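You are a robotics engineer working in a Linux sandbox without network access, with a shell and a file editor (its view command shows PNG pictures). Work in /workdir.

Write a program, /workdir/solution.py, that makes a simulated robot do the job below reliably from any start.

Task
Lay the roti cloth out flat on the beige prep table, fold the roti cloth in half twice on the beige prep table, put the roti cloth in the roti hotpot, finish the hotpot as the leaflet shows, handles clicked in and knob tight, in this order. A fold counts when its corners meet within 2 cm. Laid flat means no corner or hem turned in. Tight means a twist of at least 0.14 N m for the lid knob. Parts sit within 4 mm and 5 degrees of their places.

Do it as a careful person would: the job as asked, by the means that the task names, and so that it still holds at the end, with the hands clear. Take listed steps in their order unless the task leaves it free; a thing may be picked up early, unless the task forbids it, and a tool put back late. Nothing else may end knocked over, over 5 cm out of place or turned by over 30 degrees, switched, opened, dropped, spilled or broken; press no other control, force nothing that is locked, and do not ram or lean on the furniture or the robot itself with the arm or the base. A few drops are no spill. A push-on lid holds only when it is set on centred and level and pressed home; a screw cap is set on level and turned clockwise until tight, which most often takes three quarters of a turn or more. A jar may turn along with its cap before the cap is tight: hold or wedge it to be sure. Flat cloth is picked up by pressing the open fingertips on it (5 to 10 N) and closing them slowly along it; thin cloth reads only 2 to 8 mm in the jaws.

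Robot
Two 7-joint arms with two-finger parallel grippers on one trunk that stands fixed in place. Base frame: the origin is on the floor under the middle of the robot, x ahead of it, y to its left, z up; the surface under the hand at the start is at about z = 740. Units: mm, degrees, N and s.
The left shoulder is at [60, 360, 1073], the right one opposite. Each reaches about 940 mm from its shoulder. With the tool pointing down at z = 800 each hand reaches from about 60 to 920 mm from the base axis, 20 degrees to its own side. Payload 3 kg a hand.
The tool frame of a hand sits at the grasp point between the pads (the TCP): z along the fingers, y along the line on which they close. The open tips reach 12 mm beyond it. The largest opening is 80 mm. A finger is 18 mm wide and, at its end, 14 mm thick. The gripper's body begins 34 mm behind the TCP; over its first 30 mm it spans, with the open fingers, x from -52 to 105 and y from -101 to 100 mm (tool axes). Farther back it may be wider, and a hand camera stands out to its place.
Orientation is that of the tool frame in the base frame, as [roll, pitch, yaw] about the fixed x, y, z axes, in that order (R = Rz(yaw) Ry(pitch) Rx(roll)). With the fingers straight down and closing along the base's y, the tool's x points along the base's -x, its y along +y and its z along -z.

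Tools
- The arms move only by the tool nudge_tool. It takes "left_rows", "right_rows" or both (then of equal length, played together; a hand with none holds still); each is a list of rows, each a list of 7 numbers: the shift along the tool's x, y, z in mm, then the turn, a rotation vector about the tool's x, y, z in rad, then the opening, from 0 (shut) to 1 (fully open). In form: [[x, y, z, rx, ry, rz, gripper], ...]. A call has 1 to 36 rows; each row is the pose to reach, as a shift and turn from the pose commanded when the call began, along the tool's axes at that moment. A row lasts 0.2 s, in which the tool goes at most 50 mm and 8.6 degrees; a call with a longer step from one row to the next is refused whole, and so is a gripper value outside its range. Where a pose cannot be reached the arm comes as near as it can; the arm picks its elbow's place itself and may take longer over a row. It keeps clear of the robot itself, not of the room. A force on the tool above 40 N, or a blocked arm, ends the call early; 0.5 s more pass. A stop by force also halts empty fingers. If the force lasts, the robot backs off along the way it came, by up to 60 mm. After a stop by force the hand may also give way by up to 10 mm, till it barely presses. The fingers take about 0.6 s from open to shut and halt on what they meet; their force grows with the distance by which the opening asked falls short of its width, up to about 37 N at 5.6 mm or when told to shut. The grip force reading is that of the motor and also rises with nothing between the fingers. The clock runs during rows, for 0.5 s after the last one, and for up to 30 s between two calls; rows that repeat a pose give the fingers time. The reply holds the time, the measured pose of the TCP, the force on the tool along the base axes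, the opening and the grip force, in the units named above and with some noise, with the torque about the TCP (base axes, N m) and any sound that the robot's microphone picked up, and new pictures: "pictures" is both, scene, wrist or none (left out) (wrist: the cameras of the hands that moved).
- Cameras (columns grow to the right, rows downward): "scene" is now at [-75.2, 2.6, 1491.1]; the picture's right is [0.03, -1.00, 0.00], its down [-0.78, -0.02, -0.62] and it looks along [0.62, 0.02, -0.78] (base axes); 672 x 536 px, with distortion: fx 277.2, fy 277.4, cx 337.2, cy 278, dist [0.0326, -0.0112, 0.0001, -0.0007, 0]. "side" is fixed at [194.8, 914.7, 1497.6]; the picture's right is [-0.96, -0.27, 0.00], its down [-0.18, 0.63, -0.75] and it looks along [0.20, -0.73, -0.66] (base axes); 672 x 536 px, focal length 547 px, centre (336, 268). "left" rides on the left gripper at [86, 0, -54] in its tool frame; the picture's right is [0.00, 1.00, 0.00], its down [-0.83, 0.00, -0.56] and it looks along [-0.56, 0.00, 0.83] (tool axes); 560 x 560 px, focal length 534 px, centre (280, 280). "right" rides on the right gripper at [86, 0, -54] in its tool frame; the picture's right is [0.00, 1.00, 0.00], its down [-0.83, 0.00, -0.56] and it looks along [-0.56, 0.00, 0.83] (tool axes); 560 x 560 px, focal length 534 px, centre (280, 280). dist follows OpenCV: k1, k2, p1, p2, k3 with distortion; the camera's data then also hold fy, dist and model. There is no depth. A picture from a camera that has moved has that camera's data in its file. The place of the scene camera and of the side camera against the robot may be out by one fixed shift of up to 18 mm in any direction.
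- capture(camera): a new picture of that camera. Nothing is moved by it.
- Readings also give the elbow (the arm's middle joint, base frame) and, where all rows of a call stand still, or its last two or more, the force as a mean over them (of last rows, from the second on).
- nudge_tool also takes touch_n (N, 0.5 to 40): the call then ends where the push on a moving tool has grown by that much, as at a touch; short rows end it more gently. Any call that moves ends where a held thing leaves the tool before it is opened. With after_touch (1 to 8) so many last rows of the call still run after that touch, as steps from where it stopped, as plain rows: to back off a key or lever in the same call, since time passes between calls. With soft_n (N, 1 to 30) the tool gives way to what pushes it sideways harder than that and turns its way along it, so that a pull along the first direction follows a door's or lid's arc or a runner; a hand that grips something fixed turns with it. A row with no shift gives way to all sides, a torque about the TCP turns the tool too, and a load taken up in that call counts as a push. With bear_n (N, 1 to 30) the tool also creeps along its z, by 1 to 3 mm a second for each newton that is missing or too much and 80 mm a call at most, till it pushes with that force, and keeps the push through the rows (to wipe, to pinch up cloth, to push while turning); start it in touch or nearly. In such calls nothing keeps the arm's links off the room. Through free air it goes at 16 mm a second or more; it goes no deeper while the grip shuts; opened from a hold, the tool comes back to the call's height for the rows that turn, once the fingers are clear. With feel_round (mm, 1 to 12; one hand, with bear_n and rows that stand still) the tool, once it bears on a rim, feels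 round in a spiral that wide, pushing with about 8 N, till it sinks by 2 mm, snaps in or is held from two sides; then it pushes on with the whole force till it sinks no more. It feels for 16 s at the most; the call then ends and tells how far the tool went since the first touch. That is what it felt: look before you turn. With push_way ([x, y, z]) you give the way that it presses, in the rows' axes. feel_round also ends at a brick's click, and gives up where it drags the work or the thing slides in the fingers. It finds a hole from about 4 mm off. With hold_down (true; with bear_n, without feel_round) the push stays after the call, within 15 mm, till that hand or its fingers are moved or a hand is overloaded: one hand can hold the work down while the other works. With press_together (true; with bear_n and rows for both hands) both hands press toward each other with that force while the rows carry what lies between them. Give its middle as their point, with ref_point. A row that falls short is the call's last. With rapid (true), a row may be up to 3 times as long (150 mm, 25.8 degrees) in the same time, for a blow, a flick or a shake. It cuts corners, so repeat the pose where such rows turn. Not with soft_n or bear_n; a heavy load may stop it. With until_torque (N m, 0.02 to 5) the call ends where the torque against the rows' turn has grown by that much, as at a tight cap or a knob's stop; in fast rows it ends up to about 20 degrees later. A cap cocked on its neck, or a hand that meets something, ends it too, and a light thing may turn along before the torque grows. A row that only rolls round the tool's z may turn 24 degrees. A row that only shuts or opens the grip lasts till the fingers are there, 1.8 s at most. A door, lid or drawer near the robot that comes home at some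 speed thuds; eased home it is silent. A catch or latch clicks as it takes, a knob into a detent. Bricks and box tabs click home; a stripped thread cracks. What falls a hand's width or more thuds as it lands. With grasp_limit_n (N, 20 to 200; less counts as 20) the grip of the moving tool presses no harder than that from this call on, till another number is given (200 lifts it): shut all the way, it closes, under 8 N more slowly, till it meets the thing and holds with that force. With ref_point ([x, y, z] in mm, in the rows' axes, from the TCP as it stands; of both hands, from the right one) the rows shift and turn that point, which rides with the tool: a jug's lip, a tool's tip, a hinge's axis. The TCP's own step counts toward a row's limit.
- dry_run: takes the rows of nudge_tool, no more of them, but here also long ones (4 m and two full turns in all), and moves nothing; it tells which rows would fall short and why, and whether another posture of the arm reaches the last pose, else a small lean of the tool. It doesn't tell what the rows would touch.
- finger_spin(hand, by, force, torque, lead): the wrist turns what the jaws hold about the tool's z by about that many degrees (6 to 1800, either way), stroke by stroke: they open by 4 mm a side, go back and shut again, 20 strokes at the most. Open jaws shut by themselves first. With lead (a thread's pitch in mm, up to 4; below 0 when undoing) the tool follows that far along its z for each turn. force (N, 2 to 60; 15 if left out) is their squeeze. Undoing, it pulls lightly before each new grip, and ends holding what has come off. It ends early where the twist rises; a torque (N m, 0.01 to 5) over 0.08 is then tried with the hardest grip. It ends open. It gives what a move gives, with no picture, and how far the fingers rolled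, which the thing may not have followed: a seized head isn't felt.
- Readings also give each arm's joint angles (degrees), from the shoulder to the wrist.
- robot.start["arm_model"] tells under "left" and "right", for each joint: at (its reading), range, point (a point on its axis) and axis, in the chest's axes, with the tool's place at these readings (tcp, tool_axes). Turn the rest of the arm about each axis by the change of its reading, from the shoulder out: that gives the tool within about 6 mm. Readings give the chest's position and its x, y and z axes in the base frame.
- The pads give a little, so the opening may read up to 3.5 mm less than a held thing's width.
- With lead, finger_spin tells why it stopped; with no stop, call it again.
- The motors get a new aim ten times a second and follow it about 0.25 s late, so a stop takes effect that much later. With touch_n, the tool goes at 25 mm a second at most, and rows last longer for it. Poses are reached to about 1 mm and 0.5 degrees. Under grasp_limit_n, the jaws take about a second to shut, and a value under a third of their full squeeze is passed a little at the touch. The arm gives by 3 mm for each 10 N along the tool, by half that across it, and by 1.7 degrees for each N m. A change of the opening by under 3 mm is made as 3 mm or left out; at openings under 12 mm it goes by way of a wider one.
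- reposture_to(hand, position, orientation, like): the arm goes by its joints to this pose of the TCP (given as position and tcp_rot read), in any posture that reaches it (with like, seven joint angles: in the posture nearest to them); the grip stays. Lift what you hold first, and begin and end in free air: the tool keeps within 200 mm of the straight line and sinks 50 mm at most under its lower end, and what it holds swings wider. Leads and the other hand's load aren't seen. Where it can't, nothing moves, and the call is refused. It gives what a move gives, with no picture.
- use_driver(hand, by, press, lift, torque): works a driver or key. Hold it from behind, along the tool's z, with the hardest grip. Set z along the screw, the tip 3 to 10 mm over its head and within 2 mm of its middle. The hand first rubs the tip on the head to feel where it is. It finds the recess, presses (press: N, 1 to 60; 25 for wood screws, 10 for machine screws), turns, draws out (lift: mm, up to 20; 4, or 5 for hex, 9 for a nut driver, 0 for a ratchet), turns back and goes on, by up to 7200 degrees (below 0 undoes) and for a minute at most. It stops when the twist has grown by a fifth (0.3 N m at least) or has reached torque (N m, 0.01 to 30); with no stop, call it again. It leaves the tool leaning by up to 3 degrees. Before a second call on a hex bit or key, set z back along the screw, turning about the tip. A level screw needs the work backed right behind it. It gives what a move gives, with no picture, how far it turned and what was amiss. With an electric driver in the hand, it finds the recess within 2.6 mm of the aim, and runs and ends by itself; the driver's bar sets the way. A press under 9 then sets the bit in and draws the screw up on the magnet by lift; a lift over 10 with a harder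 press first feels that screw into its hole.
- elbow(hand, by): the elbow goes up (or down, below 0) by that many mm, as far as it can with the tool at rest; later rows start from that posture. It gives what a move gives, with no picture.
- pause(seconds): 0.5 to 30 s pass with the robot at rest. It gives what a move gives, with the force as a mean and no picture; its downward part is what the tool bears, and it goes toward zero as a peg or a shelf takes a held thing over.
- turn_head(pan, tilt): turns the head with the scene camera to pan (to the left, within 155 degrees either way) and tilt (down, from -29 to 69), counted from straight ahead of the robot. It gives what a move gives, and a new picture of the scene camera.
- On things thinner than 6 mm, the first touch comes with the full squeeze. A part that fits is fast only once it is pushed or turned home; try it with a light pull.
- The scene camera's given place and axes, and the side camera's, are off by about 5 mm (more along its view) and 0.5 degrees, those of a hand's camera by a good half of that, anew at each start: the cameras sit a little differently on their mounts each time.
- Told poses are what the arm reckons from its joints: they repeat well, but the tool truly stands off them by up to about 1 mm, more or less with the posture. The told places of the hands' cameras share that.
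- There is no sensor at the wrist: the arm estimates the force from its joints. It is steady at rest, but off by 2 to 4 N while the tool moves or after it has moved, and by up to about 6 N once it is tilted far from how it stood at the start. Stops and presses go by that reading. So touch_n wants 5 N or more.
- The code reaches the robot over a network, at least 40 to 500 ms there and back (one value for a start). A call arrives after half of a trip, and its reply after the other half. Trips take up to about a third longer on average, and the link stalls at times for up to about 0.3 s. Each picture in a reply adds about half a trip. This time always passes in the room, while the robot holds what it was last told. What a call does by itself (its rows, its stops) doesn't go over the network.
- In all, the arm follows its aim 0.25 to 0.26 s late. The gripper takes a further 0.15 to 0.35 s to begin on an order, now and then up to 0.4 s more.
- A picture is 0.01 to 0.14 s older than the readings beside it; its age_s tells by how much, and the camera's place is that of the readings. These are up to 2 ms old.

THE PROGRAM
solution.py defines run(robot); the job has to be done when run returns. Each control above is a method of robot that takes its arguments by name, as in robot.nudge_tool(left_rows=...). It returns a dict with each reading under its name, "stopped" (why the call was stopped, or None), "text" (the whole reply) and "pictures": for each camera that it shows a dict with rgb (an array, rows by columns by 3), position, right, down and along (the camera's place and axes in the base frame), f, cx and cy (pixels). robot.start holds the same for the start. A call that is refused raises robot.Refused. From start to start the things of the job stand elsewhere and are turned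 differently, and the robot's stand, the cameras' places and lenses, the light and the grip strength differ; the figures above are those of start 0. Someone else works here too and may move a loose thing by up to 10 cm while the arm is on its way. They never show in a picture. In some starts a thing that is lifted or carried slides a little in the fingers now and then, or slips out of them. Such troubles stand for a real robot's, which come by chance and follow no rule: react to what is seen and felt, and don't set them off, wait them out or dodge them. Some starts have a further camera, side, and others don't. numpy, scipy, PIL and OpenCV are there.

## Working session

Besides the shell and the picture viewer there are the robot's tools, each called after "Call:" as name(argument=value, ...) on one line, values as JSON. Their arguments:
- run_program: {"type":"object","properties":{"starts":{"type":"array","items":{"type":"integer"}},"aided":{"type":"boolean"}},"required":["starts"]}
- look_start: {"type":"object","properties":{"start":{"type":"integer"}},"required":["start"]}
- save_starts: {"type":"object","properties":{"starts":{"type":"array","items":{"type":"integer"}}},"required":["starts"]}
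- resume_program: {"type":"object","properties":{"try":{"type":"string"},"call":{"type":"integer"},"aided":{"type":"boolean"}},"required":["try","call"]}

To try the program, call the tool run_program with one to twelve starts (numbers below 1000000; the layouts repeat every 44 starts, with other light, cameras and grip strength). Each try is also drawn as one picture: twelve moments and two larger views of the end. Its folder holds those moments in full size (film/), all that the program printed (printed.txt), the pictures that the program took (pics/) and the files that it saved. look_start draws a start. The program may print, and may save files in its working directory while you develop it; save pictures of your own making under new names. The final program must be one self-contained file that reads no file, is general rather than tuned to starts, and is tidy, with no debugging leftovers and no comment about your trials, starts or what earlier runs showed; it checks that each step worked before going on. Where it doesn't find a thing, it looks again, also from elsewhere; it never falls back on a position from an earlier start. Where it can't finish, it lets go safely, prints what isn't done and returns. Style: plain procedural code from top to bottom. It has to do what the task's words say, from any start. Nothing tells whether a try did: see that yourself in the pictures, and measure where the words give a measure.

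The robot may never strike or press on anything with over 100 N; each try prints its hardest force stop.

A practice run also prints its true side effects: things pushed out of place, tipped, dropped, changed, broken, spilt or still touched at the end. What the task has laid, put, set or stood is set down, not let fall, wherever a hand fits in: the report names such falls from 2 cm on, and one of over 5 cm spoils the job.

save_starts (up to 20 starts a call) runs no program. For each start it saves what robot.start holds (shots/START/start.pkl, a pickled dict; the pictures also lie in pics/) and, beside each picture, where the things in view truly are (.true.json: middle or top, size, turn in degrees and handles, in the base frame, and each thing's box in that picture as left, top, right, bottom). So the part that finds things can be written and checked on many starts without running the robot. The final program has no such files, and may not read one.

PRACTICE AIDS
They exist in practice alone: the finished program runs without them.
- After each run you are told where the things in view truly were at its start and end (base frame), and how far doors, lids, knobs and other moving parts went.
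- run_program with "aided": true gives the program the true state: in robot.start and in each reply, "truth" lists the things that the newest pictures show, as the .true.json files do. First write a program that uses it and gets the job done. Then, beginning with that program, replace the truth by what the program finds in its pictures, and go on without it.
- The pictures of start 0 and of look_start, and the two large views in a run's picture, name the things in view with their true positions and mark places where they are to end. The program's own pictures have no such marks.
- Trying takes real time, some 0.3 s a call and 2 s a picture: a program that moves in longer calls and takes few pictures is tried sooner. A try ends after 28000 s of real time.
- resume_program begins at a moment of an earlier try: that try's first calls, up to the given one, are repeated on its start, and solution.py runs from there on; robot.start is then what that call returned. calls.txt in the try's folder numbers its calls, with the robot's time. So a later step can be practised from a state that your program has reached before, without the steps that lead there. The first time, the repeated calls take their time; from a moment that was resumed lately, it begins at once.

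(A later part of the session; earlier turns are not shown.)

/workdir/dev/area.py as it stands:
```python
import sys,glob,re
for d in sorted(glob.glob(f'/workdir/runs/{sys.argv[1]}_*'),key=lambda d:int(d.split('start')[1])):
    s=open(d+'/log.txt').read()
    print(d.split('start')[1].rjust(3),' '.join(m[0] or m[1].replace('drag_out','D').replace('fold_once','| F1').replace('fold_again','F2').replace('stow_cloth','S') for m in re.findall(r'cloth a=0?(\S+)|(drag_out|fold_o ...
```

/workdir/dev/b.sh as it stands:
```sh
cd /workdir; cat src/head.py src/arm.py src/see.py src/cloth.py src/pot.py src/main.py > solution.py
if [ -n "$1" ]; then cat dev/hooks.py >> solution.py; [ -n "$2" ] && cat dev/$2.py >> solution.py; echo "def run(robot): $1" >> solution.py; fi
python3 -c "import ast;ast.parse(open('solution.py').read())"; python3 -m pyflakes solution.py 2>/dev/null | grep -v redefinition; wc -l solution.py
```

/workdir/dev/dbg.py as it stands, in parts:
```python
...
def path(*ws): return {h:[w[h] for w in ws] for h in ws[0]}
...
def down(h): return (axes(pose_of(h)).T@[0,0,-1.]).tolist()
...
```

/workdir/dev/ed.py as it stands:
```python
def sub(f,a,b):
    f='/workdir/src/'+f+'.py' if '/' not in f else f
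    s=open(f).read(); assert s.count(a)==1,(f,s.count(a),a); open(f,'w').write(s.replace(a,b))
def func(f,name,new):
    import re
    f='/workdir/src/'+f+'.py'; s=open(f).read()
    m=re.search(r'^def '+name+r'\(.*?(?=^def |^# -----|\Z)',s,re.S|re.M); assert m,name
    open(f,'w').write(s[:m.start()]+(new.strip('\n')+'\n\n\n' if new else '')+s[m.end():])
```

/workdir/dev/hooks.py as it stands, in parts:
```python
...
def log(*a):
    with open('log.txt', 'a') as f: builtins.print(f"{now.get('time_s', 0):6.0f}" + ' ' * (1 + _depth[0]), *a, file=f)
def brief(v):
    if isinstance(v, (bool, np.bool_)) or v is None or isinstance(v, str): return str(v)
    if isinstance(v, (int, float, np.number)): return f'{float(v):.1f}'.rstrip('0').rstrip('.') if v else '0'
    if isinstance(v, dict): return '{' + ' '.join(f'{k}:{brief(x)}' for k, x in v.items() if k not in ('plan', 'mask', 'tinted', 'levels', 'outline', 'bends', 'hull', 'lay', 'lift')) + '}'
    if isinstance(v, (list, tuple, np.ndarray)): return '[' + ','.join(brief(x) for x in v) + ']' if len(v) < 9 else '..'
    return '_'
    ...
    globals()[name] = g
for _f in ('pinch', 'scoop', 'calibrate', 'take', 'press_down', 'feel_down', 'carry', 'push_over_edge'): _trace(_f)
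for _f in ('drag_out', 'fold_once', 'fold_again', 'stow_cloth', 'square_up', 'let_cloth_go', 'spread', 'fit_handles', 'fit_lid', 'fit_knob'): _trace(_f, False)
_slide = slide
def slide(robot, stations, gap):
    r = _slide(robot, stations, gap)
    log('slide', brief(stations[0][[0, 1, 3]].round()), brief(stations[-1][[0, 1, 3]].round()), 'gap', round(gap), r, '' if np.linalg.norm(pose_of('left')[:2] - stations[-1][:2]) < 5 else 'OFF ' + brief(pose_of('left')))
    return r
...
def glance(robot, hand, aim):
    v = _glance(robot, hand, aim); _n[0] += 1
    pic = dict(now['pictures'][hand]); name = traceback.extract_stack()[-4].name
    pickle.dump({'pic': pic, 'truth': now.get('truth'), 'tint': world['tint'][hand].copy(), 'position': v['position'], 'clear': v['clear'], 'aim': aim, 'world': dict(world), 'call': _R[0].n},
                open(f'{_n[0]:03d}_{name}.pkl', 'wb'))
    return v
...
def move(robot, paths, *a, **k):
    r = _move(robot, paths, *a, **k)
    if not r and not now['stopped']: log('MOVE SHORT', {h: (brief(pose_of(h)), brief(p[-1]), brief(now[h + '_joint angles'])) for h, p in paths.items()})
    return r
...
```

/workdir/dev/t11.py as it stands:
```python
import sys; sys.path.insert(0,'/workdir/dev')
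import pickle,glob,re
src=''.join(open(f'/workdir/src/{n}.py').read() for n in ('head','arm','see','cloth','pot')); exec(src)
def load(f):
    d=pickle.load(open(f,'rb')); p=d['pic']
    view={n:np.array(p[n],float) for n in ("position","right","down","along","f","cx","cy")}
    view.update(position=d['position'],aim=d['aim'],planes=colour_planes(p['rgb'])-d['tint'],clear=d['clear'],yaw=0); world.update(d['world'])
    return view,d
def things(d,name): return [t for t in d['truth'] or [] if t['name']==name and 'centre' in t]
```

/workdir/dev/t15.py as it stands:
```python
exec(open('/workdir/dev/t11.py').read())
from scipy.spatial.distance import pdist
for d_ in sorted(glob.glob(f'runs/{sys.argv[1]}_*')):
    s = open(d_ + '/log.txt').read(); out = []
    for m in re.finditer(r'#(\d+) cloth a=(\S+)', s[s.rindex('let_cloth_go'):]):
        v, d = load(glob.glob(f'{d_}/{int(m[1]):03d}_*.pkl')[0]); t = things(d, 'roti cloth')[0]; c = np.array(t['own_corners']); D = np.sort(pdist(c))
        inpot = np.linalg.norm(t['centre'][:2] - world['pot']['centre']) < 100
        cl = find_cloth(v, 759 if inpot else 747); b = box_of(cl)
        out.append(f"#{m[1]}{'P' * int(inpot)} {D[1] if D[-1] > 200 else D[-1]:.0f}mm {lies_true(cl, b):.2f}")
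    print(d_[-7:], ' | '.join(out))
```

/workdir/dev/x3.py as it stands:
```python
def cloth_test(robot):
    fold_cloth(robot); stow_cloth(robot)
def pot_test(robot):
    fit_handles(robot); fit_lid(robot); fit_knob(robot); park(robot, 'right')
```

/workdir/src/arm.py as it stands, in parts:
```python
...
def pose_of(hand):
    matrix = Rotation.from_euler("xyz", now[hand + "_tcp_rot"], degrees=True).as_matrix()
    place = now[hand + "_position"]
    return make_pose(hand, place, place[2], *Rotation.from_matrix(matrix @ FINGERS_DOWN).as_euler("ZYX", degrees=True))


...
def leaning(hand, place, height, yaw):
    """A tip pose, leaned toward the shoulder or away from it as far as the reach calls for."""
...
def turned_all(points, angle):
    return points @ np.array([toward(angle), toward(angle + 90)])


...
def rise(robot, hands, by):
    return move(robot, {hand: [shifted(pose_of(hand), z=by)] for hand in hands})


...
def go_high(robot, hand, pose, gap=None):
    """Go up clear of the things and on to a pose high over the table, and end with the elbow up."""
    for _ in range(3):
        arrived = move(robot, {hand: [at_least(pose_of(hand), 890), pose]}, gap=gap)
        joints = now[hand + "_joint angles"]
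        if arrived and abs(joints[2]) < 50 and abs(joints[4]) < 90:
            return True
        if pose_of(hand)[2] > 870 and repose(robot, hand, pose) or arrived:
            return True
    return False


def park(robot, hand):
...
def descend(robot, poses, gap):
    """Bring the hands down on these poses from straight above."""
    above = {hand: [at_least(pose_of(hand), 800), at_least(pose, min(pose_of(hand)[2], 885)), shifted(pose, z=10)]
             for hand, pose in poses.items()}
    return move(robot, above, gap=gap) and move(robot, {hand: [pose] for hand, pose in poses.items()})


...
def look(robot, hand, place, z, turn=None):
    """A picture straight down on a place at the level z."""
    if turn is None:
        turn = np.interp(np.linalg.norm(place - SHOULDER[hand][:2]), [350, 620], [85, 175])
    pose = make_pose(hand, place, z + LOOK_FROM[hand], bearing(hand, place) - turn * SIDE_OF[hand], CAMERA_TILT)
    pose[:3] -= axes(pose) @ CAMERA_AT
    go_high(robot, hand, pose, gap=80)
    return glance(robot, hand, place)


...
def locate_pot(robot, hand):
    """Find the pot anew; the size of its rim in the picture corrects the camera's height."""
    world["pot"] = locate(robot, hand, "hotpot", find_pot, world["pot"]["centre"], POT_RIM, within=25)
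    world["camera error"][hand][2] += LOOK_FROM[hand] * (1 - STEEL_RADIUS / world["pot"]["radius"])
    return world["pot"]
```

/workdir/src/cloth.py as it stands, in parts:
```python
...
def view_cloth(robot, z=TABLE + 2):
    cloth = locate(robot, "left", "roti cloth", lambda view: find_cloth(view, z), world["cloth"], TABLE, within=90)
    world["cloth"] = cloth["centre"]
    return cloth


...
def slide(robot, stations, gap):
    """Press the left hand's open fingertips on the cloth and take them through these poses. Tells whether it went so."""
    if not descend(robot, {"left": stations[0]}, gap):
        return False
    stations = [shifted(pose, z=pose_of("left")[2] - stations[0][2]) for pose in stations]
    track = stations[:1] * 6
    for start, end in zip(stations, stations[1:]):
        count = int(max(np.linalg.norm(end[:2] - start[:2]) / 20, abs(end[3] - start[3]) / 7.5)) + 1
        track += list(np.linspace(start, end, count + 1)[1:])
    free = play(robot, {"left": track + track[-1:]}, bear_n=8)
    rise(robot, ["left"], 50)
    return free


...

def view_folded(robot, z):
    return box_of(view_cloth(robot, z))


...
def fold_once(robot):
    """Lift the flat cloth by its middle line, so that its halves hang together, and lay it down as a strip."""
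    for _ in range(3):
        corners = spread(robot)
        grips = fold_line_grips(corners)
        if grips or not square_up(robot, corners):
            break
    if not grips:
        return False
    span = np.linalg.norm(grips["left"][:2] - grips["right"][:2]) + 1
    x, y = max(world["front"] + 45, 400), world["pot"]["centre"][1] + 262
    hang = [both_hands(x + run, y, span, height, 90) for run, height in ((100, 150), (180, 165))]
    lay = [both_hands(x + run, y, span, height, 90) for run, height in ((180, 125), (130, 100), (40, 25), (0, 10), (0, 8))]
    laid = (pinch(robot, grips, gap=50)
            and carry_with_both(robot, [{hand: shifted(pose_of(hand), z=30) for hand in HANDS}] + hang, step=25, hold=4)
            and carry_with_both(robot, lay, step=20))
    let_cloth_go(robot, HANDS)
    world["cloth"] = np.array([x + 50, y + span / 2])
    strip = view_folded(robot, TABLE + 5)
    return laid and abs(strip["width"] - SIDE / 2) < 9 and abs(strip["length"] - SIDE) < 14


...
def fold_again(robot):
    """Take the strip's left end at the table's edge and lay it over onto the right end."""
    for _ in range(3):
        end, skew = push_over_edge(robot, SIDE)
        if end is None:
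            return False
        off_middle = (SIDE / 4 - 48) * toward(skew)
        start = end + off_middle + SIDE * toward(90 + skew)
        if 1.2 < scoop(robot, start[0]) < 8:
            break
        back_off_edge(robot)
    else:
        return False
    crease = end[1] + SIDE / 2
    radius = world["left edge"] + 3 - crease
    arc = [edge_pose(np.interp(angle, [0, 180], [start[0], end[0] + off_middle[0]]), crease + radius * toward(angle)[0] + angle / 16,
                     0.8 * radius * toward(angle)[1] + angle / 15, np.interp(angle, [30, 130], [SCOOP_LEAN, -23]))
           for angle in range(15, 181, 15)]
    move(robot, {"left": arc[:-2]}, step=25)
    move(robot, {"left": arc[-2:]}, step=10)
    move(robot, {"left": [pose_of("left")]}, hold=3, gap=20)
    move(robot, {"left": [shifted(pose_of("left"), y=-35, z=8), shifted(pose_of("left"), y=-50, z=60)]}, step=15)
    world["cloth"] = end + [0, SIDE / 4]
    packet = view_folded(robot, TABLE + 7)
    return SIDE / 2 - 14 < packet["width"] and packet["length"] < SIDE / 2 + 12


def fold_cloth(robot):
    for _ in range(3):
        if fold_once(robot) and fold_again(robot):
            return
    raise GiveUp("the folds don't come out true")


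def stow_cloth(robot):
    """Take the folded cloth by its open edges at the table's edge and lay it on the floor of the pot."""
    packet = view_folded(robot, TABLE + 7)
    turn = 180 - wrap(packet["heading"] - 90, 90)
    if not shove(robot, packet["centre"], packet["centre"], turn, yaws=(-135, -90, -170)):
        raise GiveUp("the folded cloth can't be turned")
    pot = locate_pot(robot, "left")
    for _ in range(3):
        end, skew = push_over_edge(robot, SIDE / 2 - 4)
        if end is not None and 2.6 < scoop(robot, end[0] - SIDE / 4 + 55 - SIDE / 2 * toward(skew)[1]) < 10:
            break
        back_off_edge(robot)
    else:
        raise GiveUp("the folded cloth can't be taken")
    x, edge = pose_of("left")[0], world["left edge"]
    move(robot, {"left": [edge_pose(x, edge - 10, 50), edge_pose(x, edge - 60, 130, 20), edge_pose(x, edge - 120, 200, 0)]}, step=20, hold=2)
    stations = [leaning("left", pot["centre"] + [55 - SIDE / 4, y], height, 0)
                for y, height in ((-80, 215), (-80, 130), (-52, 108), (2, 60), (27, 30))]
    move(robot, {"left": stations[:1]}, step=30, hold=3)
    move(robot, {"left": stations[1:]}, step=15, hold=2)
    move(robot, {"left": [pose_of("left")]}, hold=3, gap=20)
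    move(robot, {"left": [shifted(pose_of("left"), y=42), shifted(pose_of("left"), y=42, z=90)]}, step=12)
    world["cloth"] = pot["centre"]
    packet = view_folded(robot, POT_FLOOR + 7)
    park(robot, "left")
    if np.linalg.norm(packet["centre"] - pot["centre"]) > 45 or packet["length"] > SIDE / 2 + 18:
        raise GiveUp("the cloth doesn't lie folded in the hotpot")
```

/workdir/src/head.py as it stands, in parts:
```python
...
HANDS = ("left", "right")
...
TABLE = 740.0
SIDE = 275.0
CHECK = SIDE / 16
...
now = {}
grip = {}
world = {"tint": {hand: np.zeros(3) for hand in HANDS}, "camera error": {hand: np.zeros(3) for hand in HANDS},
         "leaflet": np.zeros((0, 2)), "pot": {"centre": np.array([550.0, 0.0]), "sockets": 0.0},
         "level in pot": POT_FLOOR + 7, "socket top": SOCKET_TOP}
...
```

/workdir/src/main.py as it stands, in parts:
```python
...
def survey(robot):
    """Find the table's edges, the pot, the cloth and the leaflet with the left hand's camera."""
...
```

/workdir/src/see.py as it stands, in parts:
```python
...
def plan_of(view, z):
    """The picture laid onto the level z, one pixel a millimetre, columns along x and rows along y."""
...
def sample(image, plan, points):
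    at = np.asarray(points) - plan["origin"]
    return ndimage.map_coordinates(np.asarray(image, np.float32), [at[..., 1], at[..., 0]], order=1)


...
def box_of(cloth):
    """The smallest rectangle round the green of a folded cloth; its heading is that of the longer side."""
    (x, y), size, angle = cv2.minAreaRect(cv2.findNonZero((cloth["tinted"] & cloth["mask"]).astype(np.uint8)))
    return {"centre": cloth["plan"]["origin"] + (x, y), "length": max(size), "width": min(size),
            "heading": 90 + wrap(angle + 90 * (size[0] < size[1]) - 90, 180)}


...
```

```bash
cd /workdir; python3 - <<'E'
import sys; sys.path.insert(0,'/workdir/dev')
from ed import *
func('see','lies_true','''
def lies_true(cloth, box, columns):
    """Whether the cloth is folded to so many columns of eight checks, with its top layer even from edge to edge."""
    u, v = np.meshgrid(np.arange(columns), np.arange(8))
    cells, fits = CHECK * np.dstack([u - u.mean(), v - v.mean()]), []
    for shift in itertools.product(range(-8, 9, 2), repeat=2):
        seen = sample(cloth["levels"], cloth["plan"], box["centre"] + turned_all(cells + shift, box["heading"]))
        fits += [((np.abs(seen - (u + odd_u) % 2 - (v + odd_v) % 2) > 0.5).sum(), np.abs(shift).max())
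                 for odd_u, odd_v in itertools.product((0, 1), repeat=2)]
    wrong, off_middle = min(fits)
    return wrong < 5 and off_middle < 5 and abs(box["length"] - columns * CHECK) < 12 and abs(box["width"] - 8 * CHECK) < 11
''')
func('cloth','view_folded','''
def view_folded(robot, z, columns=8):
    cloth = view_cloth(robot, z)
    box = box_of(cloth)
    return {**box, "true": lies_true(cloth, box, columns)}
''')
sub('cloth','''    strip = view_folded(robot, TABLE + 5)
    return laid and abs(strip["width"] - SIDE / 2) < 9 and abs(strip["length"] - SIDE) < 14
''','''    return laid and view_folded(robot, TABLE + 5, columns=16)["true"]
''')
sub('cloth','''    packet = view_folded(robot, TABLE + 7)
    return SIDE / 2 - 14 < packet["width"] and packet["length"] < SIDE / 2 + 12
''','''    return view_folded(robot, TABLE + 7)["true"]
''')
sub('cloth','''> 45 or packet["length"] > SIDE / 2 + 18:''','''> 45 or not packet["true"]:''')
sub('cloth','''    if not descend(robot, {"left": stations[0]}, gap):
        return False
''','''    if not descend(robot, {"left": stations[0]}, gap) or not over_cloth(robot):
        rise(robot, ["left"], 50)
        return False
''')
sub('cloth','''def slide(robot, stations, gap):''','''def over_cloth(robot):
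    """Whether the cloth is still where the left hand has come down."""
    place = pose_of("left")[:2]
    plan = plan_of(glance(robot, "left", place), TABLE + 5)
    near = plan["seen"] & (np.hypot(plan["x"] - place[0], plan["y"] - place[1]) < 45)
    return np.mean(plan["green"][near] > 0.05) > 0.3


def slide(robot, stations, gap):''')
sub('cloth','''    stations = [leaning("left", pot["centre"] + [55 - SIDE / 4, y], height, 0)
                for y, height in ((-80, 215), (-80, 130), (-52, 108), (2, 60), (27, 30))]
    move(robot, {"left": stations[:1]}, step=30, hold=3)
    move(robot, {"left": stations[1:]}, step=15, hold=2)
''','''    for _ in range(3):
        stations = [leaning("left", pot["centre"] + [55 - SIDE / 4, y], height, 0)
                    for y, height in ((-80, 215), (-80, 130), (-52, 108), (2, 60), (27, 30))]
        move(robot, {"left": stations[:1]}, step=30, hold=3)
        seen = find_pot(glance(robot, "left", pot["centre"]))
        if seen is not None and np.linalg.norm(seen["centre"] - pot["centre"]) < 10:
            break
        pot = locate_pot(robot, "left")
    move(robot, {"left": stations[1:]}, step=15, hold=2)
''')
sub('arm','''    go_high(robot, hand, pose, gap=80)
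''','''    go_high(robot, hand, pose, gap=80 if grip[hand] else 0)
''')
sub('/workdir/dev/t15.py',"{lies_true(cl, b):.2f}","{int(lies_true(cl, b, 16 if D[-1] > 200 else 8))}")
sub('/workdir/dev/hooks.py',"'carry', 'push_over_edge')","'carry', 'push_over_edge', 'over_cloth')")
E
python3 dev/t15.py 070; cat >> dev/x3.py <<'E'
_find_pot = find_pot
def find_pot(view):
    r = _find_pot(view)
    if view['position'][2] < 1100: log('potglance', brief(r), brief(world['pot']))
    return r
def cloth_only(robot):
    now.update(robot.start); grip.update({h: 80 for h in HANDS}); survey(robot); fold_cloth(robot); stow_cloth(robot); log('finished')
E
sh dev/b.sh "dev(robot, cloth_only)" x3
```

```text
start11 #14 9mm 1 | #15 9mm 1 | #16 9mm 1 | #17 8mm 1 | #18 8mm 1 | #20 7mm 1 | #21 8mm 1 | #22P 11mm 1
_start2 #19 10mm 1 | #20 10mm 1 | #21 9mm 1 | #22 7mm 1 | #23 7mm 1 | #25 6mm 1 | #26 6mm 1 | #27P 110mm 0
start22 #34 8mm 1 | #35 8mm 1 | #36 7mm 1 | #37 10mm 1 | #38 10mm 1 | #40 9mm 1 | #41 11mm 1 | #42P 76mm 0
start29 #18 5mm 1 | #19 5mm 1 | #20 6mm 1 | #21 5mm 1 | #22 5mm 1 | #24 3mm 1 | #25 12mm 1 | #26P 6mm 1
_start3 #15 8mm 1 | #16 8mm 1 | #17 13mm 1 | #18 21mm 0 | #19 21mm 0 | #21 20mm 0 | #22 21mm 0 | #23P 30mm 0
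_start4 #14 11mm 1 | #15 11mm 1 | #16 10mm 1 | #17 6mm 1 | #18 6mm 1 | #20 7mm 1 | #21 9mm 1 | #22P 11mm 1
_start5 #16 8mm 1 | #17 8mm 1 | #18 8mm 1 | #19 8mm 1 | #20 8mm 1 | #22 9mm 1 | #23 12mm 1 | #24P 13mm 1
_start7 #12 8mm 1 | #13 8mm 1 | #14 8mm 1 | #15 10mm 1 | #16 10mm 1 | #18 9mm 1 | #19 11mm 1 | #20P 9mm 1
1329 solution.py
```

Call:
run_program(starts=[2,3,22,6,8,13,16,17,19,24], aided=true)

```text
start 2: the program ran to its end; ended at 340 s after 138 calls; force stops 1, the hardest at 40 N; side effects: roti cloth is still touched; picture: runs/072_start2/film.png
truly, at the start (base frame, mm): roti cloth middle [456.0, 64.0, 763.0], its own corners [[363.0, 93.0, 741.0], [482.0, 95.0, 741.0], [580.0, 89.0, 741.0], [436.0, -8.0, 798.0]], 29% lying open; beige prep table top [645.0, -180.0, 740.0], turned -90.0 degrees; roti hotpot top [498.0, -133.0, 752.0], turned -164.0 degrees; roti hotpot middle [498.0, -133.0, 775.0], turned -164.0 degrees; hotpot lid middle [427.0, -714.0, 758.0], turned 55.0 degrees; lid knob middle [385.0, -400.0, 758.0], turned -90.0 degrees; hotpot handle middle [433.0, -400.0, 778.0], turned -90.0 degrees; hotpot handle middle [497.0, -400.0, 778.0], turned -90.0 degrees; handle tray middle [445.0, -400.0, 750.0], turned -90.0 degrees; hotpot leaflet middle [811.0, -6.0, 873.0], turned -87.0 degrees
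truly, at the end (base frame, mm): roti cloth middle [596.0, 683.0, 1135.0], its own corners [[613.0, 655.0, 1210.0], [603.0, 648.0, 1205.0], [603.0, 648.0, 1199.0], [597.0, 720.0, 1208.0]], 11% lying open; beige prep table top [645.0, -180.0, 740.0], turned -90.0 degrees; roti hotpot top [498.0, -133.0, 752.0], turned -164.0 degrees; roti hotpot middle [498.0, -133.0, 775.0], turned -164.0 degrees; hotpot lid middle [427.0, -714.0, 758.0], turned 55.0 degrees; lid knob middle [385.0, -400.0, 758.0], turned -90.0 degrees; hotpot handle middle [433.0, -400.0, 778.0], turned -90.0 degrees; hotpot handle middle [497.0, -400.0, 778.0], turned -90.0 degrees; handle tray middle [445.0, -400.0, 750.0], turned -90.0 degrees
GiveUp the hotpot is not to be seen

start 3: the program ran to its end; ended at 516 s after 176 calls; force stops 0; side effects: none; picture: runs/072_start3/film.png
truly, at the start (base frame, mm): roti cloth middle [624.0, 142.0, 755.0], its own corners [[542.0, 174.0, 741.0], [634.0, 204.0, 741.0], [758.0, 170.0, 747.0], [700.0, 97.0, 756.0]], 26% lying open; beige prep table top [795.0, -130.0, 740.0], turned -90.0 degrees; roti hotpot top [611.0, -30.0, 752.0], turned -100.0 degrees; roti hotpot middle [611.0, -30.0, 775.0], turned -100.0 degrees; hotpot lid middle [685.0, -647.0, 758.0], turned -152.0 degrees; lid knob middle [508.0, -288.0, 758.0], turned -99.0 degrees; hotpot handle middle [556.0, -296.0, 778.0], turned -99.0 degrees; hotpot handle middle [619.0, -306.0, 778.0], turned -99.0 degrees; handle tray middle [568.0, -298.0, 750.0], turned -99.0 degrees
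truly, at the end (base frame, mm): roti cloth middle [610.0, -33.0, 755.0], its own corners [[550.0, 28.0, 768.0], [548.0, 38.0, 755.0], [547.0, 34.0, 754.0], [551.0, 31.0, 753.0]], 27% lying open; beige prep table top [795.0, -130.0, 740.0], turned -90.0 degrees; roti hotpot top [611.0, -30.0, 752.0], turned -100.0 degrees; roti hotpot middle [611.0, -30.0, 775.0], turned -100.0 degrees; hotpot lid middle [685.0, -647.0, 758.0], turned -152.0 degrees; lid knob middle [508.0, -288.0, 758.0], turned -99.0 degrees; hotpot handle middle [556.0, -296.0, 778.0], turned -99.0 degrees; hotpot handle middle [619.0, -306.0, 778.0], turned -99.0 degrees; handle tray middle [568.0, -298.0, 750.0], turned -99.0 degrees

start 22: the program ran to its end; ended at 331 s after 130 calls; force stops 0; side effects: none; picture: runs/072_start22/film.png
truly, at the start (base frame, mm): roti cloth middle [590.0, 42.0, 757.0], its own corners [[505.0, 70.0, 741.0], [585.0, 113.0, 741.0], [705.0, 95.0, 748.0], [571.0, -25.0, 745.0]], 31% lying open; beige prep table top [795.0, -230.0, 740.0], turned -90.0 degrees; roti hotpot top [631.0, -157.0, 752.0], turned -98.0 degrees; roti hotpot middle [631.0, -157.0, 775.0], turned -98.0 degrees; hotpot lid middle [558.0, -669.0, 758.0], turned 6.0 degrees; lid knob middle [508.0, -415.0, 758.0], turned -91.0 degrees; hotpot handle middle [556.0, -416.0, 778.0], turned -91.0 degrees; hotpot handle middle [620.0, -417.0, 778.0], turned -91.0 degrees; handle tray middle [568.0, -416.0, 750.0], turned -91.0 degrees
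truly, at the end (base frame, mm): roti cloth middle [633.0, -168.0, 762.0], its own corners [[700.0, -139.0, 753.0], [719.0, -191.0, 754.0], [728.0, -199.0, 753.0], [683.0, -143.0, 761.0]], 28% lying open; beige prep table top [795.0, -230.0, 740.0], turned -90.0 degrees; roti hotpot top [631.0, -155.0, 752.0], turned -98.0 degrees; roti hotpot middle [631.0, -155.0, 775.0], turned -98.0 degrees; hotpot lid middle [558.0, -669.0, 758.0], turned 6.0 degrees; lid knob middle [508.0, -415.0, 758.0], turned -91.0 degrees; hotpot handle middle [556.0, -416.0, 778.0], turned -91.0 degrees; hotpot handle middle [620.0, -417.0, 778.0], turned -91.0 degrees; handle tray middle [568.0, -416.0, 750.0], turned -91.0 degrees
GiveUp the cloth doesn't lie folded in the hotpot

start 6: the program ran to its end; ended at 301 s after 116 calls; force stops 0; side effects: none; picture: runs/072_start6/film.png
truly, at the start (base frame, mm): roti cloth middle [505.0, 249.0, 751.0], its own corners [[406.0, 242.0, 741.0], [497.0, 288.0, 741.0], [640.0, 293.0, 741.0], [596.0, 192.0, 747.0]], 31% lying open; beige prep table top [645.0, -30.0, 740.0], turned -90.0 degrees; roti hotpot top [486.0, 68.0, 752.0], turned 100.0 degrees; roti hotpot middle [486.0, 68.0, 775.0], turned 100.0 degrees; hotpot lid middle [400.0, -535.0, 758.0], turned -125.0 degrees; lid knob middle [343.0, -213.0, 758.0], turned -96.0 degrees; hotpot handle middle [391.0, -218.0, 778.0], turned -96.0 degrees; hotpot handle middle [454.0, -225.0, 778.0], turned -96.0 degrees; handle tray middle [403.0, -219.0, 750.0], turned -96.0 degrees; hotpot leaflet middle [809.0, 116.0, 873.0], turned -83.0 degrees
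truly, at the end (base frame, mm): roti cloth middle [481.0, 65.0, 754.0], its own corners [[418.0, 123.0, 756.0], [416.0, 131.0, 755.0], [416.0, 131.0, 754.0], [419.0, 130.0, 753.0]], 27% lying open; beige prep table top [645.0, -30.0, 740.0], turned -90.0 degrees; roti hotpot top [486.0, 68.0, 752.0], turned 100.0 degrees; roti hotpot middle [486.0, 68.0, 775.0], turned 100.0 degrees; hotpot lid middle [400.0, -535.0, 758.0], turned -125.0 degrees; lid knob middle [343.0, -213.0, 758.0], turned -96.0 degrees; hotpot handle middle [391.0, -218.0, 778.0], turned -96.0 degrees; hotpot handle middle [454.0, -225.0, 778.0], turned -96.0 degrees; handle tray middle [403.0, -219.0, 750.0], turned -96.0 degrees

start 8: the program ran to its end; ended at 285 s after 121 calls; force stops 2, the hardest at 40 N; side effects: none; picture: runs/072_start8/film.png
truly, at the start (base frame, mm): roti cloth middle [398.0, 225.0, 752.0], its own corners [[312.0, 236.0, 741.0], [356.0, 271.0, 770.0], [520.0, 300.0, 741.0], [416.0, 121.0, 741.0]], 35% lying open; beige prep table top [645.0, -80.0, 740.0], turned -90.0 degrees; roti hotpot top [469.0, 8.0, 752.0], turned 131.0 degrees; roti hotpot middle [469.0, 8.0, 775.0], turned 131.0 degrees; hotpot lid middle [517.0, -590.0, 758.0], turned 147.0 degrees; lid knob middle [382.0, -284.0, 758.0], turned -97.0 degrees; hotpot handle middle [430.0, -290.0, 778.0], turned -97.0 degrees; hotpot handle middle [493.0, -297.0, 778.0], turned -97.0 degrees; handle tray middle [442.0, -291.0, 750.0], turned -97.0 degrees; hotpot leaflet middle [806.0, 83.0, 873.0], turned -94.0 degrees
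truly, at the end (base frame, mm): roti cloth middle [445.0, 448.0, 741.0], its own corners [[298.0, 572.0, 741.0], [568.0, 598.0, 741.0], [591.0, 326.0, 741.0], [317.0, 303.0, 743.0]], 100% lying open; roti hotpot top [469.0, 8.0, 752.0], turned 131.0 degrees; roti hotpot middle [469.0, 8.0, 775.0], turned 131.0 degrees; hotpot lid middle [517.0, -590.0, 758.0], turned 147.0 degrees; lid knob middle [382.0, -284.0, 758.0], turned -97.0 degrees; hotpot handle middle [430.0, -290.0, 778.0], turned -97.0 degrees; hotpot handle middle [493.0, -297.0, 778.0], turned -97.0 degrees; handle tray middle [442.0, -291.0, 750.0], turned -97.0 degrees
GiveUp the folds don't come out true

start 13: the program ran to its end; ended at 289 s after 105 calls; force stops 0; side effects: none; picture: runs/072_start13/film.png
truly, at the start (base frame, mm): roti cloth middle [597.0, 242.0, 757.0], its own corners [[490.0, 256.0, 741.0], [597.0, 293.0, 741.0], [724.0, 276.0, 741.0], [570.0, 204.0, 741.0]], 32% lying open; beige prep table top [745.0, -80.0, 740.0], turned -90.0 degrees; roti hotpot top [525.0, 4.0, 752.0], turned -156.0 degrees; roti hotpot middle [525.0, 4.0, 775.0], turned -156.0 degrees; hotpot lid middle [570.0, -635.0, 758.0], turned 163.0 degrees; lid knob middle [493.0, -286.0, 758.0], turned -89.0 degrees; hotpot handle middle [541.0, -286.0, 778.0], turned -89.0 degrees; hotpot handle middle [605.0, -285.0, 778.0], turned -89.0 degrees; handle tray middle [553.0, -286.0, 750.0], turned -89.0 degrees; hotpot leaflet middle [877.0, 91.0, 873.0], turned -75.0 degrees
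truly, at the end (base frame, mm): roti cloth middle [521.0, 7.0, 755.0], its own corners [[457.0, 65.0, 757.0], [457.0, 73.0, 757.0], [457.0, 73.0, 756.0], [462.0, 71.0, 755.0]], 25% lying open; beige prep table top [745.0, -80.0, 740.0], turned -90.0 degrees; roti hotpot top [525.0, 4.0, 752.0], turned -156.0 degrees; roti hotpot middle [525.0, 4.0, 775.0], turned -156.0 degrees; hotpot lid middle [570.0, -635.0, 758.0], turned 163.0 degrees; lid knob middle [493.0, -286.0, 758.0], turned -89.0 degrees; hotpot handle middle [541.0, -286.0, 778.0], turned -89.0 degrees; hotpot handle middle [605.0, -285.0, 778.0], turned -89.0 degrees; handle tray middle [553.0, -286.0, 750.0], turned -89.0 degrees

start 16: the program ran to its end; ended at 295 s after 111 calls; force stops 0; side effects: none; picture: runs/072_start16/film.png
truly, at the start (base frame, mm): roti cloth middle [696.0, 237.0, 755.0], its own corners [[586.0, 251.0, 741.0], [689.0, 285.0, 741.0], [826.0, 284.0, 741.0], [729.0, 120.0, 741.0]], 35% lying open; beige prep table top [795.0, -80.0, 740.0], turned -90.0 degrees; roti hotpot top [617.0, 20.0, 752.0], turned 145.0 degrees; roti hotpot middle [617.0, 20.0, 775.0], turned 145.0 degrees; hotpot lid middle [625.0, -594.0, 758.0], turned -160.0 degrees; lid knob middle [536.0, -298.0, 758.0], turned -90.0 degrees; hotpot handle middle [584.0, -298.0, 778.0], turned -90.0 degrees; hotpot handle middle [648.0, -299.0, 778.0], turned -90.0 degrees; handle tray middle [596.0, -298.0, 750.0], turned -90.0 degrees
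truly, at the end (base frame, mm): roti cloth middle [613.0, 17.0, 755.0], its own corners [[551.0, 75.0, 756.0], [551.0, 85.0, 756.0], [552.0, 87.0, 754.0], [554.0, 86.0, 753.0]], 27% lying open; beige prep table top [795.0, -80.0, 740.0], turned -90.0 degrees; roti hotpot top [617.0, 20.0, 752.0], turned 145.0 degrees; roti hotpot middle [617.0, 20.0, 775.0], turned 145.0 degrees; hotpot lid middle [625.0, -594.0, 758.0], turned -160.0 degrees; lid knob middle [536.0, -298.0, 758.0], turned -90.0 degrees; hotpot handle middle [584.0, -298.0, 778.0], turned -90.0 degrees; hotpot handle middle [648.0, -299.0, 778.0], turned -90.0 degrees; handle tray middle [596.0, -298.0, 750.0], turned -90.0 degrees

start 17: the program ran to its end; ended at 853 s after 310 calls; force stops 3, the hardest at 40 N; side effects: none; picture: runs/072_start17/film.png
truly, at the start (base frame, mm): roti cloth middle [489.0, 65.0, 755.0], its own corners [[406.0, 84.0, 741.0], [474.0, 126.0, 741.0], [649.0, 30.0, 741.0], [473.0, 20.0, 773.0]], 34% lying open; beige prep table top [645.0, -230.0, 740.0], turned -90.0 degrees; roti hotpot top [491.0, -150.0, 752.0], turned -173.0 degrees; roti hotpot middle [491.0, -150.0, 775.0], turned -173.0 degrees; hotpot lid middle [454.0, -727.0, 758.0], turned 8.0 degrees; lid knob middle [366.0, -419.0, 758.0], turned -88.0 degrees; hotpot handle middle [414.0, -417.0, 778.0], turned -88.0 degrees; hotpot handle middle [478.0, -415.0, 778.0], turned -88.0 degrees; handle tray middle [426.0, -417.0, 750.0], turned -88.0 degrees; hotpot leaflet middle [787.0, -11.0, 873.0], turned -86.0 degrees
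truly, at the end (base frame, mm): roti cloth middle [461.0, 251.0, 742.0], its own corners [[474.0, 344.0, 742.0], [470.0, 343.0, 741.0], [467.0, 342.0, 743.0], [472.0, 342.0, 743.0]], 28% lying open; beige prep table top [645.0, -230.0, 740.0], turned -90.0 degrees; roti hotpot top [491.0, -150.0, 752.0], turned -173.0 degrees; roti hotpot middle [491.0, -150.0, 775.0], turned -173.0 degrees; hotpot lid middle [454.0, -727.0, 758.0], turned 8.0 degrees; lid knob middle [366.0, -419.0, 758.0], turned -88.0 degrees; hotpot handle middle [414.0, -417.0, 778.0], turned -88.0 degrees; hotpot handle middle [478.0, -415.0, 778.0], turned -88.0 degrees; handle tray middle [426.0, -417.0, 750.0], turned -88.0 degrees; hotpot leaflet middle [787.0, -11.0, 873.0], turned -86.0 degrees
GiveUp the cloth won't lie flat

start 19: the program ran to its end; ended at 34 s after 15 calls; force stops 0; side effects: none; picture: runs/072_start19/film.png
truly, at the start (base frame, mm): roti cloth middle [466.0, 204.0, 753.0], its own corners [[376.0, 195.0, 741.0], [443.0, 239.0, 741.0], [579.0, 278.0, 741.0], [559.0, 165.0, 757.0]], 28% lying open; beige prep table top [645.0, -130.0, 740.0], turned -90.0 degrees; roti hotpot top [434.0, -55.0, 752.0], turned -95.0 degrees; roti hotpot middle [434.0, -55.0, 775.0], turned -95.0 degrees; hotpot lid middle [457.0, -641.0, 758.0], turned -152.0 degrees; lid knob middle [369.0, -292.0, 758.0], turned -116.0 degrees; hotpot handle middle [412.0, -313.0, 778.0], turned -116.0 degrees; hotpot handle middle [469.0, -341.0, 778.0], turned -116.0 degrees; handle tray middle [422.0, -319.0, 750.0], turned -116.0 degrees; hotpot leaflet middle [809.0, 74.0, 873.0], turned -99.0 degrees
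truly, at the end (base frame, mm): roti cloth middle [466.0, 204.0, 753.0], its own corners [[376.0, 195.0, 741.0], [443.0, 239.0, 741.0], [579.0, 278.0, 741.0], [559.0, 165.0, 757.0]], 28% lying open; beige prep table top [645.0, -130.0, 740.0], turned -90.0 degrees; roti hotpot top [434.0, -55.0, 752.0], turned -95.0 degrees; roti hotpot middle [434.0, -55.0, 775.0], turned -95.0 degrees; hotpot lid middle [457.0, -641.0, 758.0], turned -152.0 degrees; lid knob middle [369.0, -292.0, 758.0], turned -116.0 degrees; hotpot handle middle [412.0, -313.0, 778.0], turned -116.0 degrees; hotpot handle middle [469.0, -341.0, 778.0], turned -116.0 degrees; handle tray middle [422.0, -319.0, 750.0], turned -116.0 degrees
GiveUp the left camera can't be checked

start 24: the program ran to its end; ended at 305 s after 107 calls; force stops 0; side effects: none; picture: runs/072_start24/film.png
truly, at the start (base frame, mm): roti cloth middle [560.0, 74.0, 756.0], its own corners [[475.0, 75.0, 741.0], [537.0, 154.0, 741.0], [706.0, 88.0, 741.0], [566.0, 40.0, 769.0]], 26% lying open; beige prep table top [745.0, -180.0, 740.0], turned -90.0 degrees; roti hotpot top [588.0, -93.0, 752.0], turned -32.0 degrees; roti hotpot middle [588.0, -93.0, 775.0], turned -32.0 degrees; hotpot lid middle [603.0, -690.0, 758.0], turned -161.0 degrees; lid knob middle [478.0, -396.0, 758.0], turned -94.0 degrees; hotpot handle middle [526.0, -399.0, 778.0], turned -94.0 degrees; hotpot handle middle [590.0, -404.0, 778.0], turned -94.0 degrees; handle tray middle [538.0, -400.0, 750.0], turned -94.0 degrees; hotpot leaflet middle [914.0, -20.0, 873.0], turned -90.0 degrees
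truly, at the end (base frame, mm): roti cloth middle [585.0, -90.0, 755.0], its own corners [[519.0, -24.0, 754.0], [520.0, -27.0, 753.0], [525.0, -24.0, 753.0], [521.0, -38.0, 755.0]], 27% lying open; beige prep table top [745.0, -180.0, 740.0], turned -90.0 degrees; roti hotpot top [588.0, -93.0, 752.0], turned -32.0 degrees; roti hotpot middle [588.0, -93.0, 775.0], turned -32.0 degrees; hotpot lid middle [603.0, -690.0, 758.0], turned -161.0 degrees; lid knob middle [478.0, -396.0, 758.0], turned -94.0 degrees; hotpot handle middle [526.0, -399.0, 778.0], turned -94.0 degrees; hotpot handle middle [590.0, -404.0, 778.0], turned -94.0 degrees; handle tray middle [538.0, -400.0, 750.0], turned -94.0 degrees
GiveUp the cloth doesn't lie folded in the hotpot
```

```bash
cd /workdir && ls && wc -l src/*.py && cat src/main.py && python3 dev/area.py 072 | head -60
```

```text
dev
old
pics
runs
shots
solution.py
src
start0
  259 src/arm.py
  391 src/cloth.py
   53 src/head.py
   36 src/main.py
  180 src/pot.py
  321 src/see.py
 1240 total
# ---------------------------------------------------------------- the job

def survey(robot):
    """Find the table's edges, the pot, the cloth and the leaflet with the left hand's camera."""
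    park(robot, "right")
    measure_tint(robot, "left", [560, 420])
    corner = locate(robot, "left", "table's corner", find_table_corner, [400, 600], TABLE, within=150)["centre"]
    world["front"], world["left edge"] = calibrate(robot, "left", find_table_corner, corner + [60, -60], TABLE)
    world["cloth"] = locate_pot(robot, "left")["centre"] + [40, 220]
    world["leaflet"] = leaflet_foot(look(robot, "left", np.array([world["front"] + 320, world["cloth"][1]]), TABLE))


def let_go(robot):
    """Set down what the hands hold, open them and take them clear."""
    for hand in HANDS:
        if grip[hand] == 0 and gap_of(hand) > 0.8:
            move(robot, {hand: [shifted(pose_of(hand), z=TABLE + 20 - pose_of(hand)[2])]}, step=15, touch_n=8)
        set_gap(robot, hand, 60)
        park(robot, hand)


def run(robot):
    now.update(robot.start)
    grip.update({hand: 80 for hand in HANDS})
    steps = [("look the table over", survey), ("spread the cloth and fold it twice", fold_cloth),
             ("put the cloth in the hotpot", stow_cloth), ("click the handles in", fit_handles),
             ("put the lid on", fit_lid), ("screw the knob tight", fit_knob)]
    for index, (_, step) in enumerate(steps):
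        try:
            step(robot)
        except (GiveUp, robot.Refused) as reason:
            print(f"Stopped: {reason}. Not done: {', '.join(name for name, _ in steps[index:])}.")
            let_go(robot)
            return
    park(robot, "right")
    print("The cloth lies folded in the hotpot, and the hotpot is finished.")
  2 | F1 .28 .37 .60 .97 .50 F2 .50 !! OFF .50 .50 .25 S .25 .26 .23 GiveUp t= 340
  3 | F1 .25 .36 .48 .83 .97 .98 .96 .98 .99 .98 .96 .98 1.00 .51 F2 .51 .49 .26 S .26 .26 .25 .22 finished t= 516
  6 | F1 .29 .40 .64 1.00 | F1 1.00 1.00 .50 F2 .51 .49 .25 S .25 .25 .25 .21 finished t= 301
  8 | F1 .32 .48 .77 .97 !! OFF | F1 .97 !! OFF | F1 .97 .97 .97 .98 .98 .95 .99 .99 GiveUp t= 285
 13 | F1 .30 .32 .77 .99 1.00 .51 F2 .51 .48 .25 S .25 .26 .24 .21 finished t= 289
 16 | F1 .33 .38 .65 1.00 1.00 .51 F2 .51 .49 .25 S .25 .26 .25 .22 finished t= 294
 17 | F1 .32 .38 .75 !! OFF .75 .96 .97 !! OFF .97 .97 !! OFF .98 .50 F2 .50 .48 .25 | F1 .26 .25 .26 .26 OFF .26 .26 .26 .26 .26 .25 .26 .25 .26 .25 .26 .26 .26 .26 .25 .25 GiveUp t= 853
 19 GiveUp t= 34
 22 | F1 .29 .42 .86 .94 .98 .50 F2 .50 .49 .25 S .25 .25 .24 MOVE SHORT MOVE SHORT MOVE SHORT MOVE SHORT MOVE SHORT MOVE SHORT MOVE SHORT MOVE SHORT .20 GiveUp t= 330
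 24 | F1 .24 .38 .54 .99 .50 F2 .50 .50 .25 S .25 .26 .25 .21 GiveUp t= 305
```

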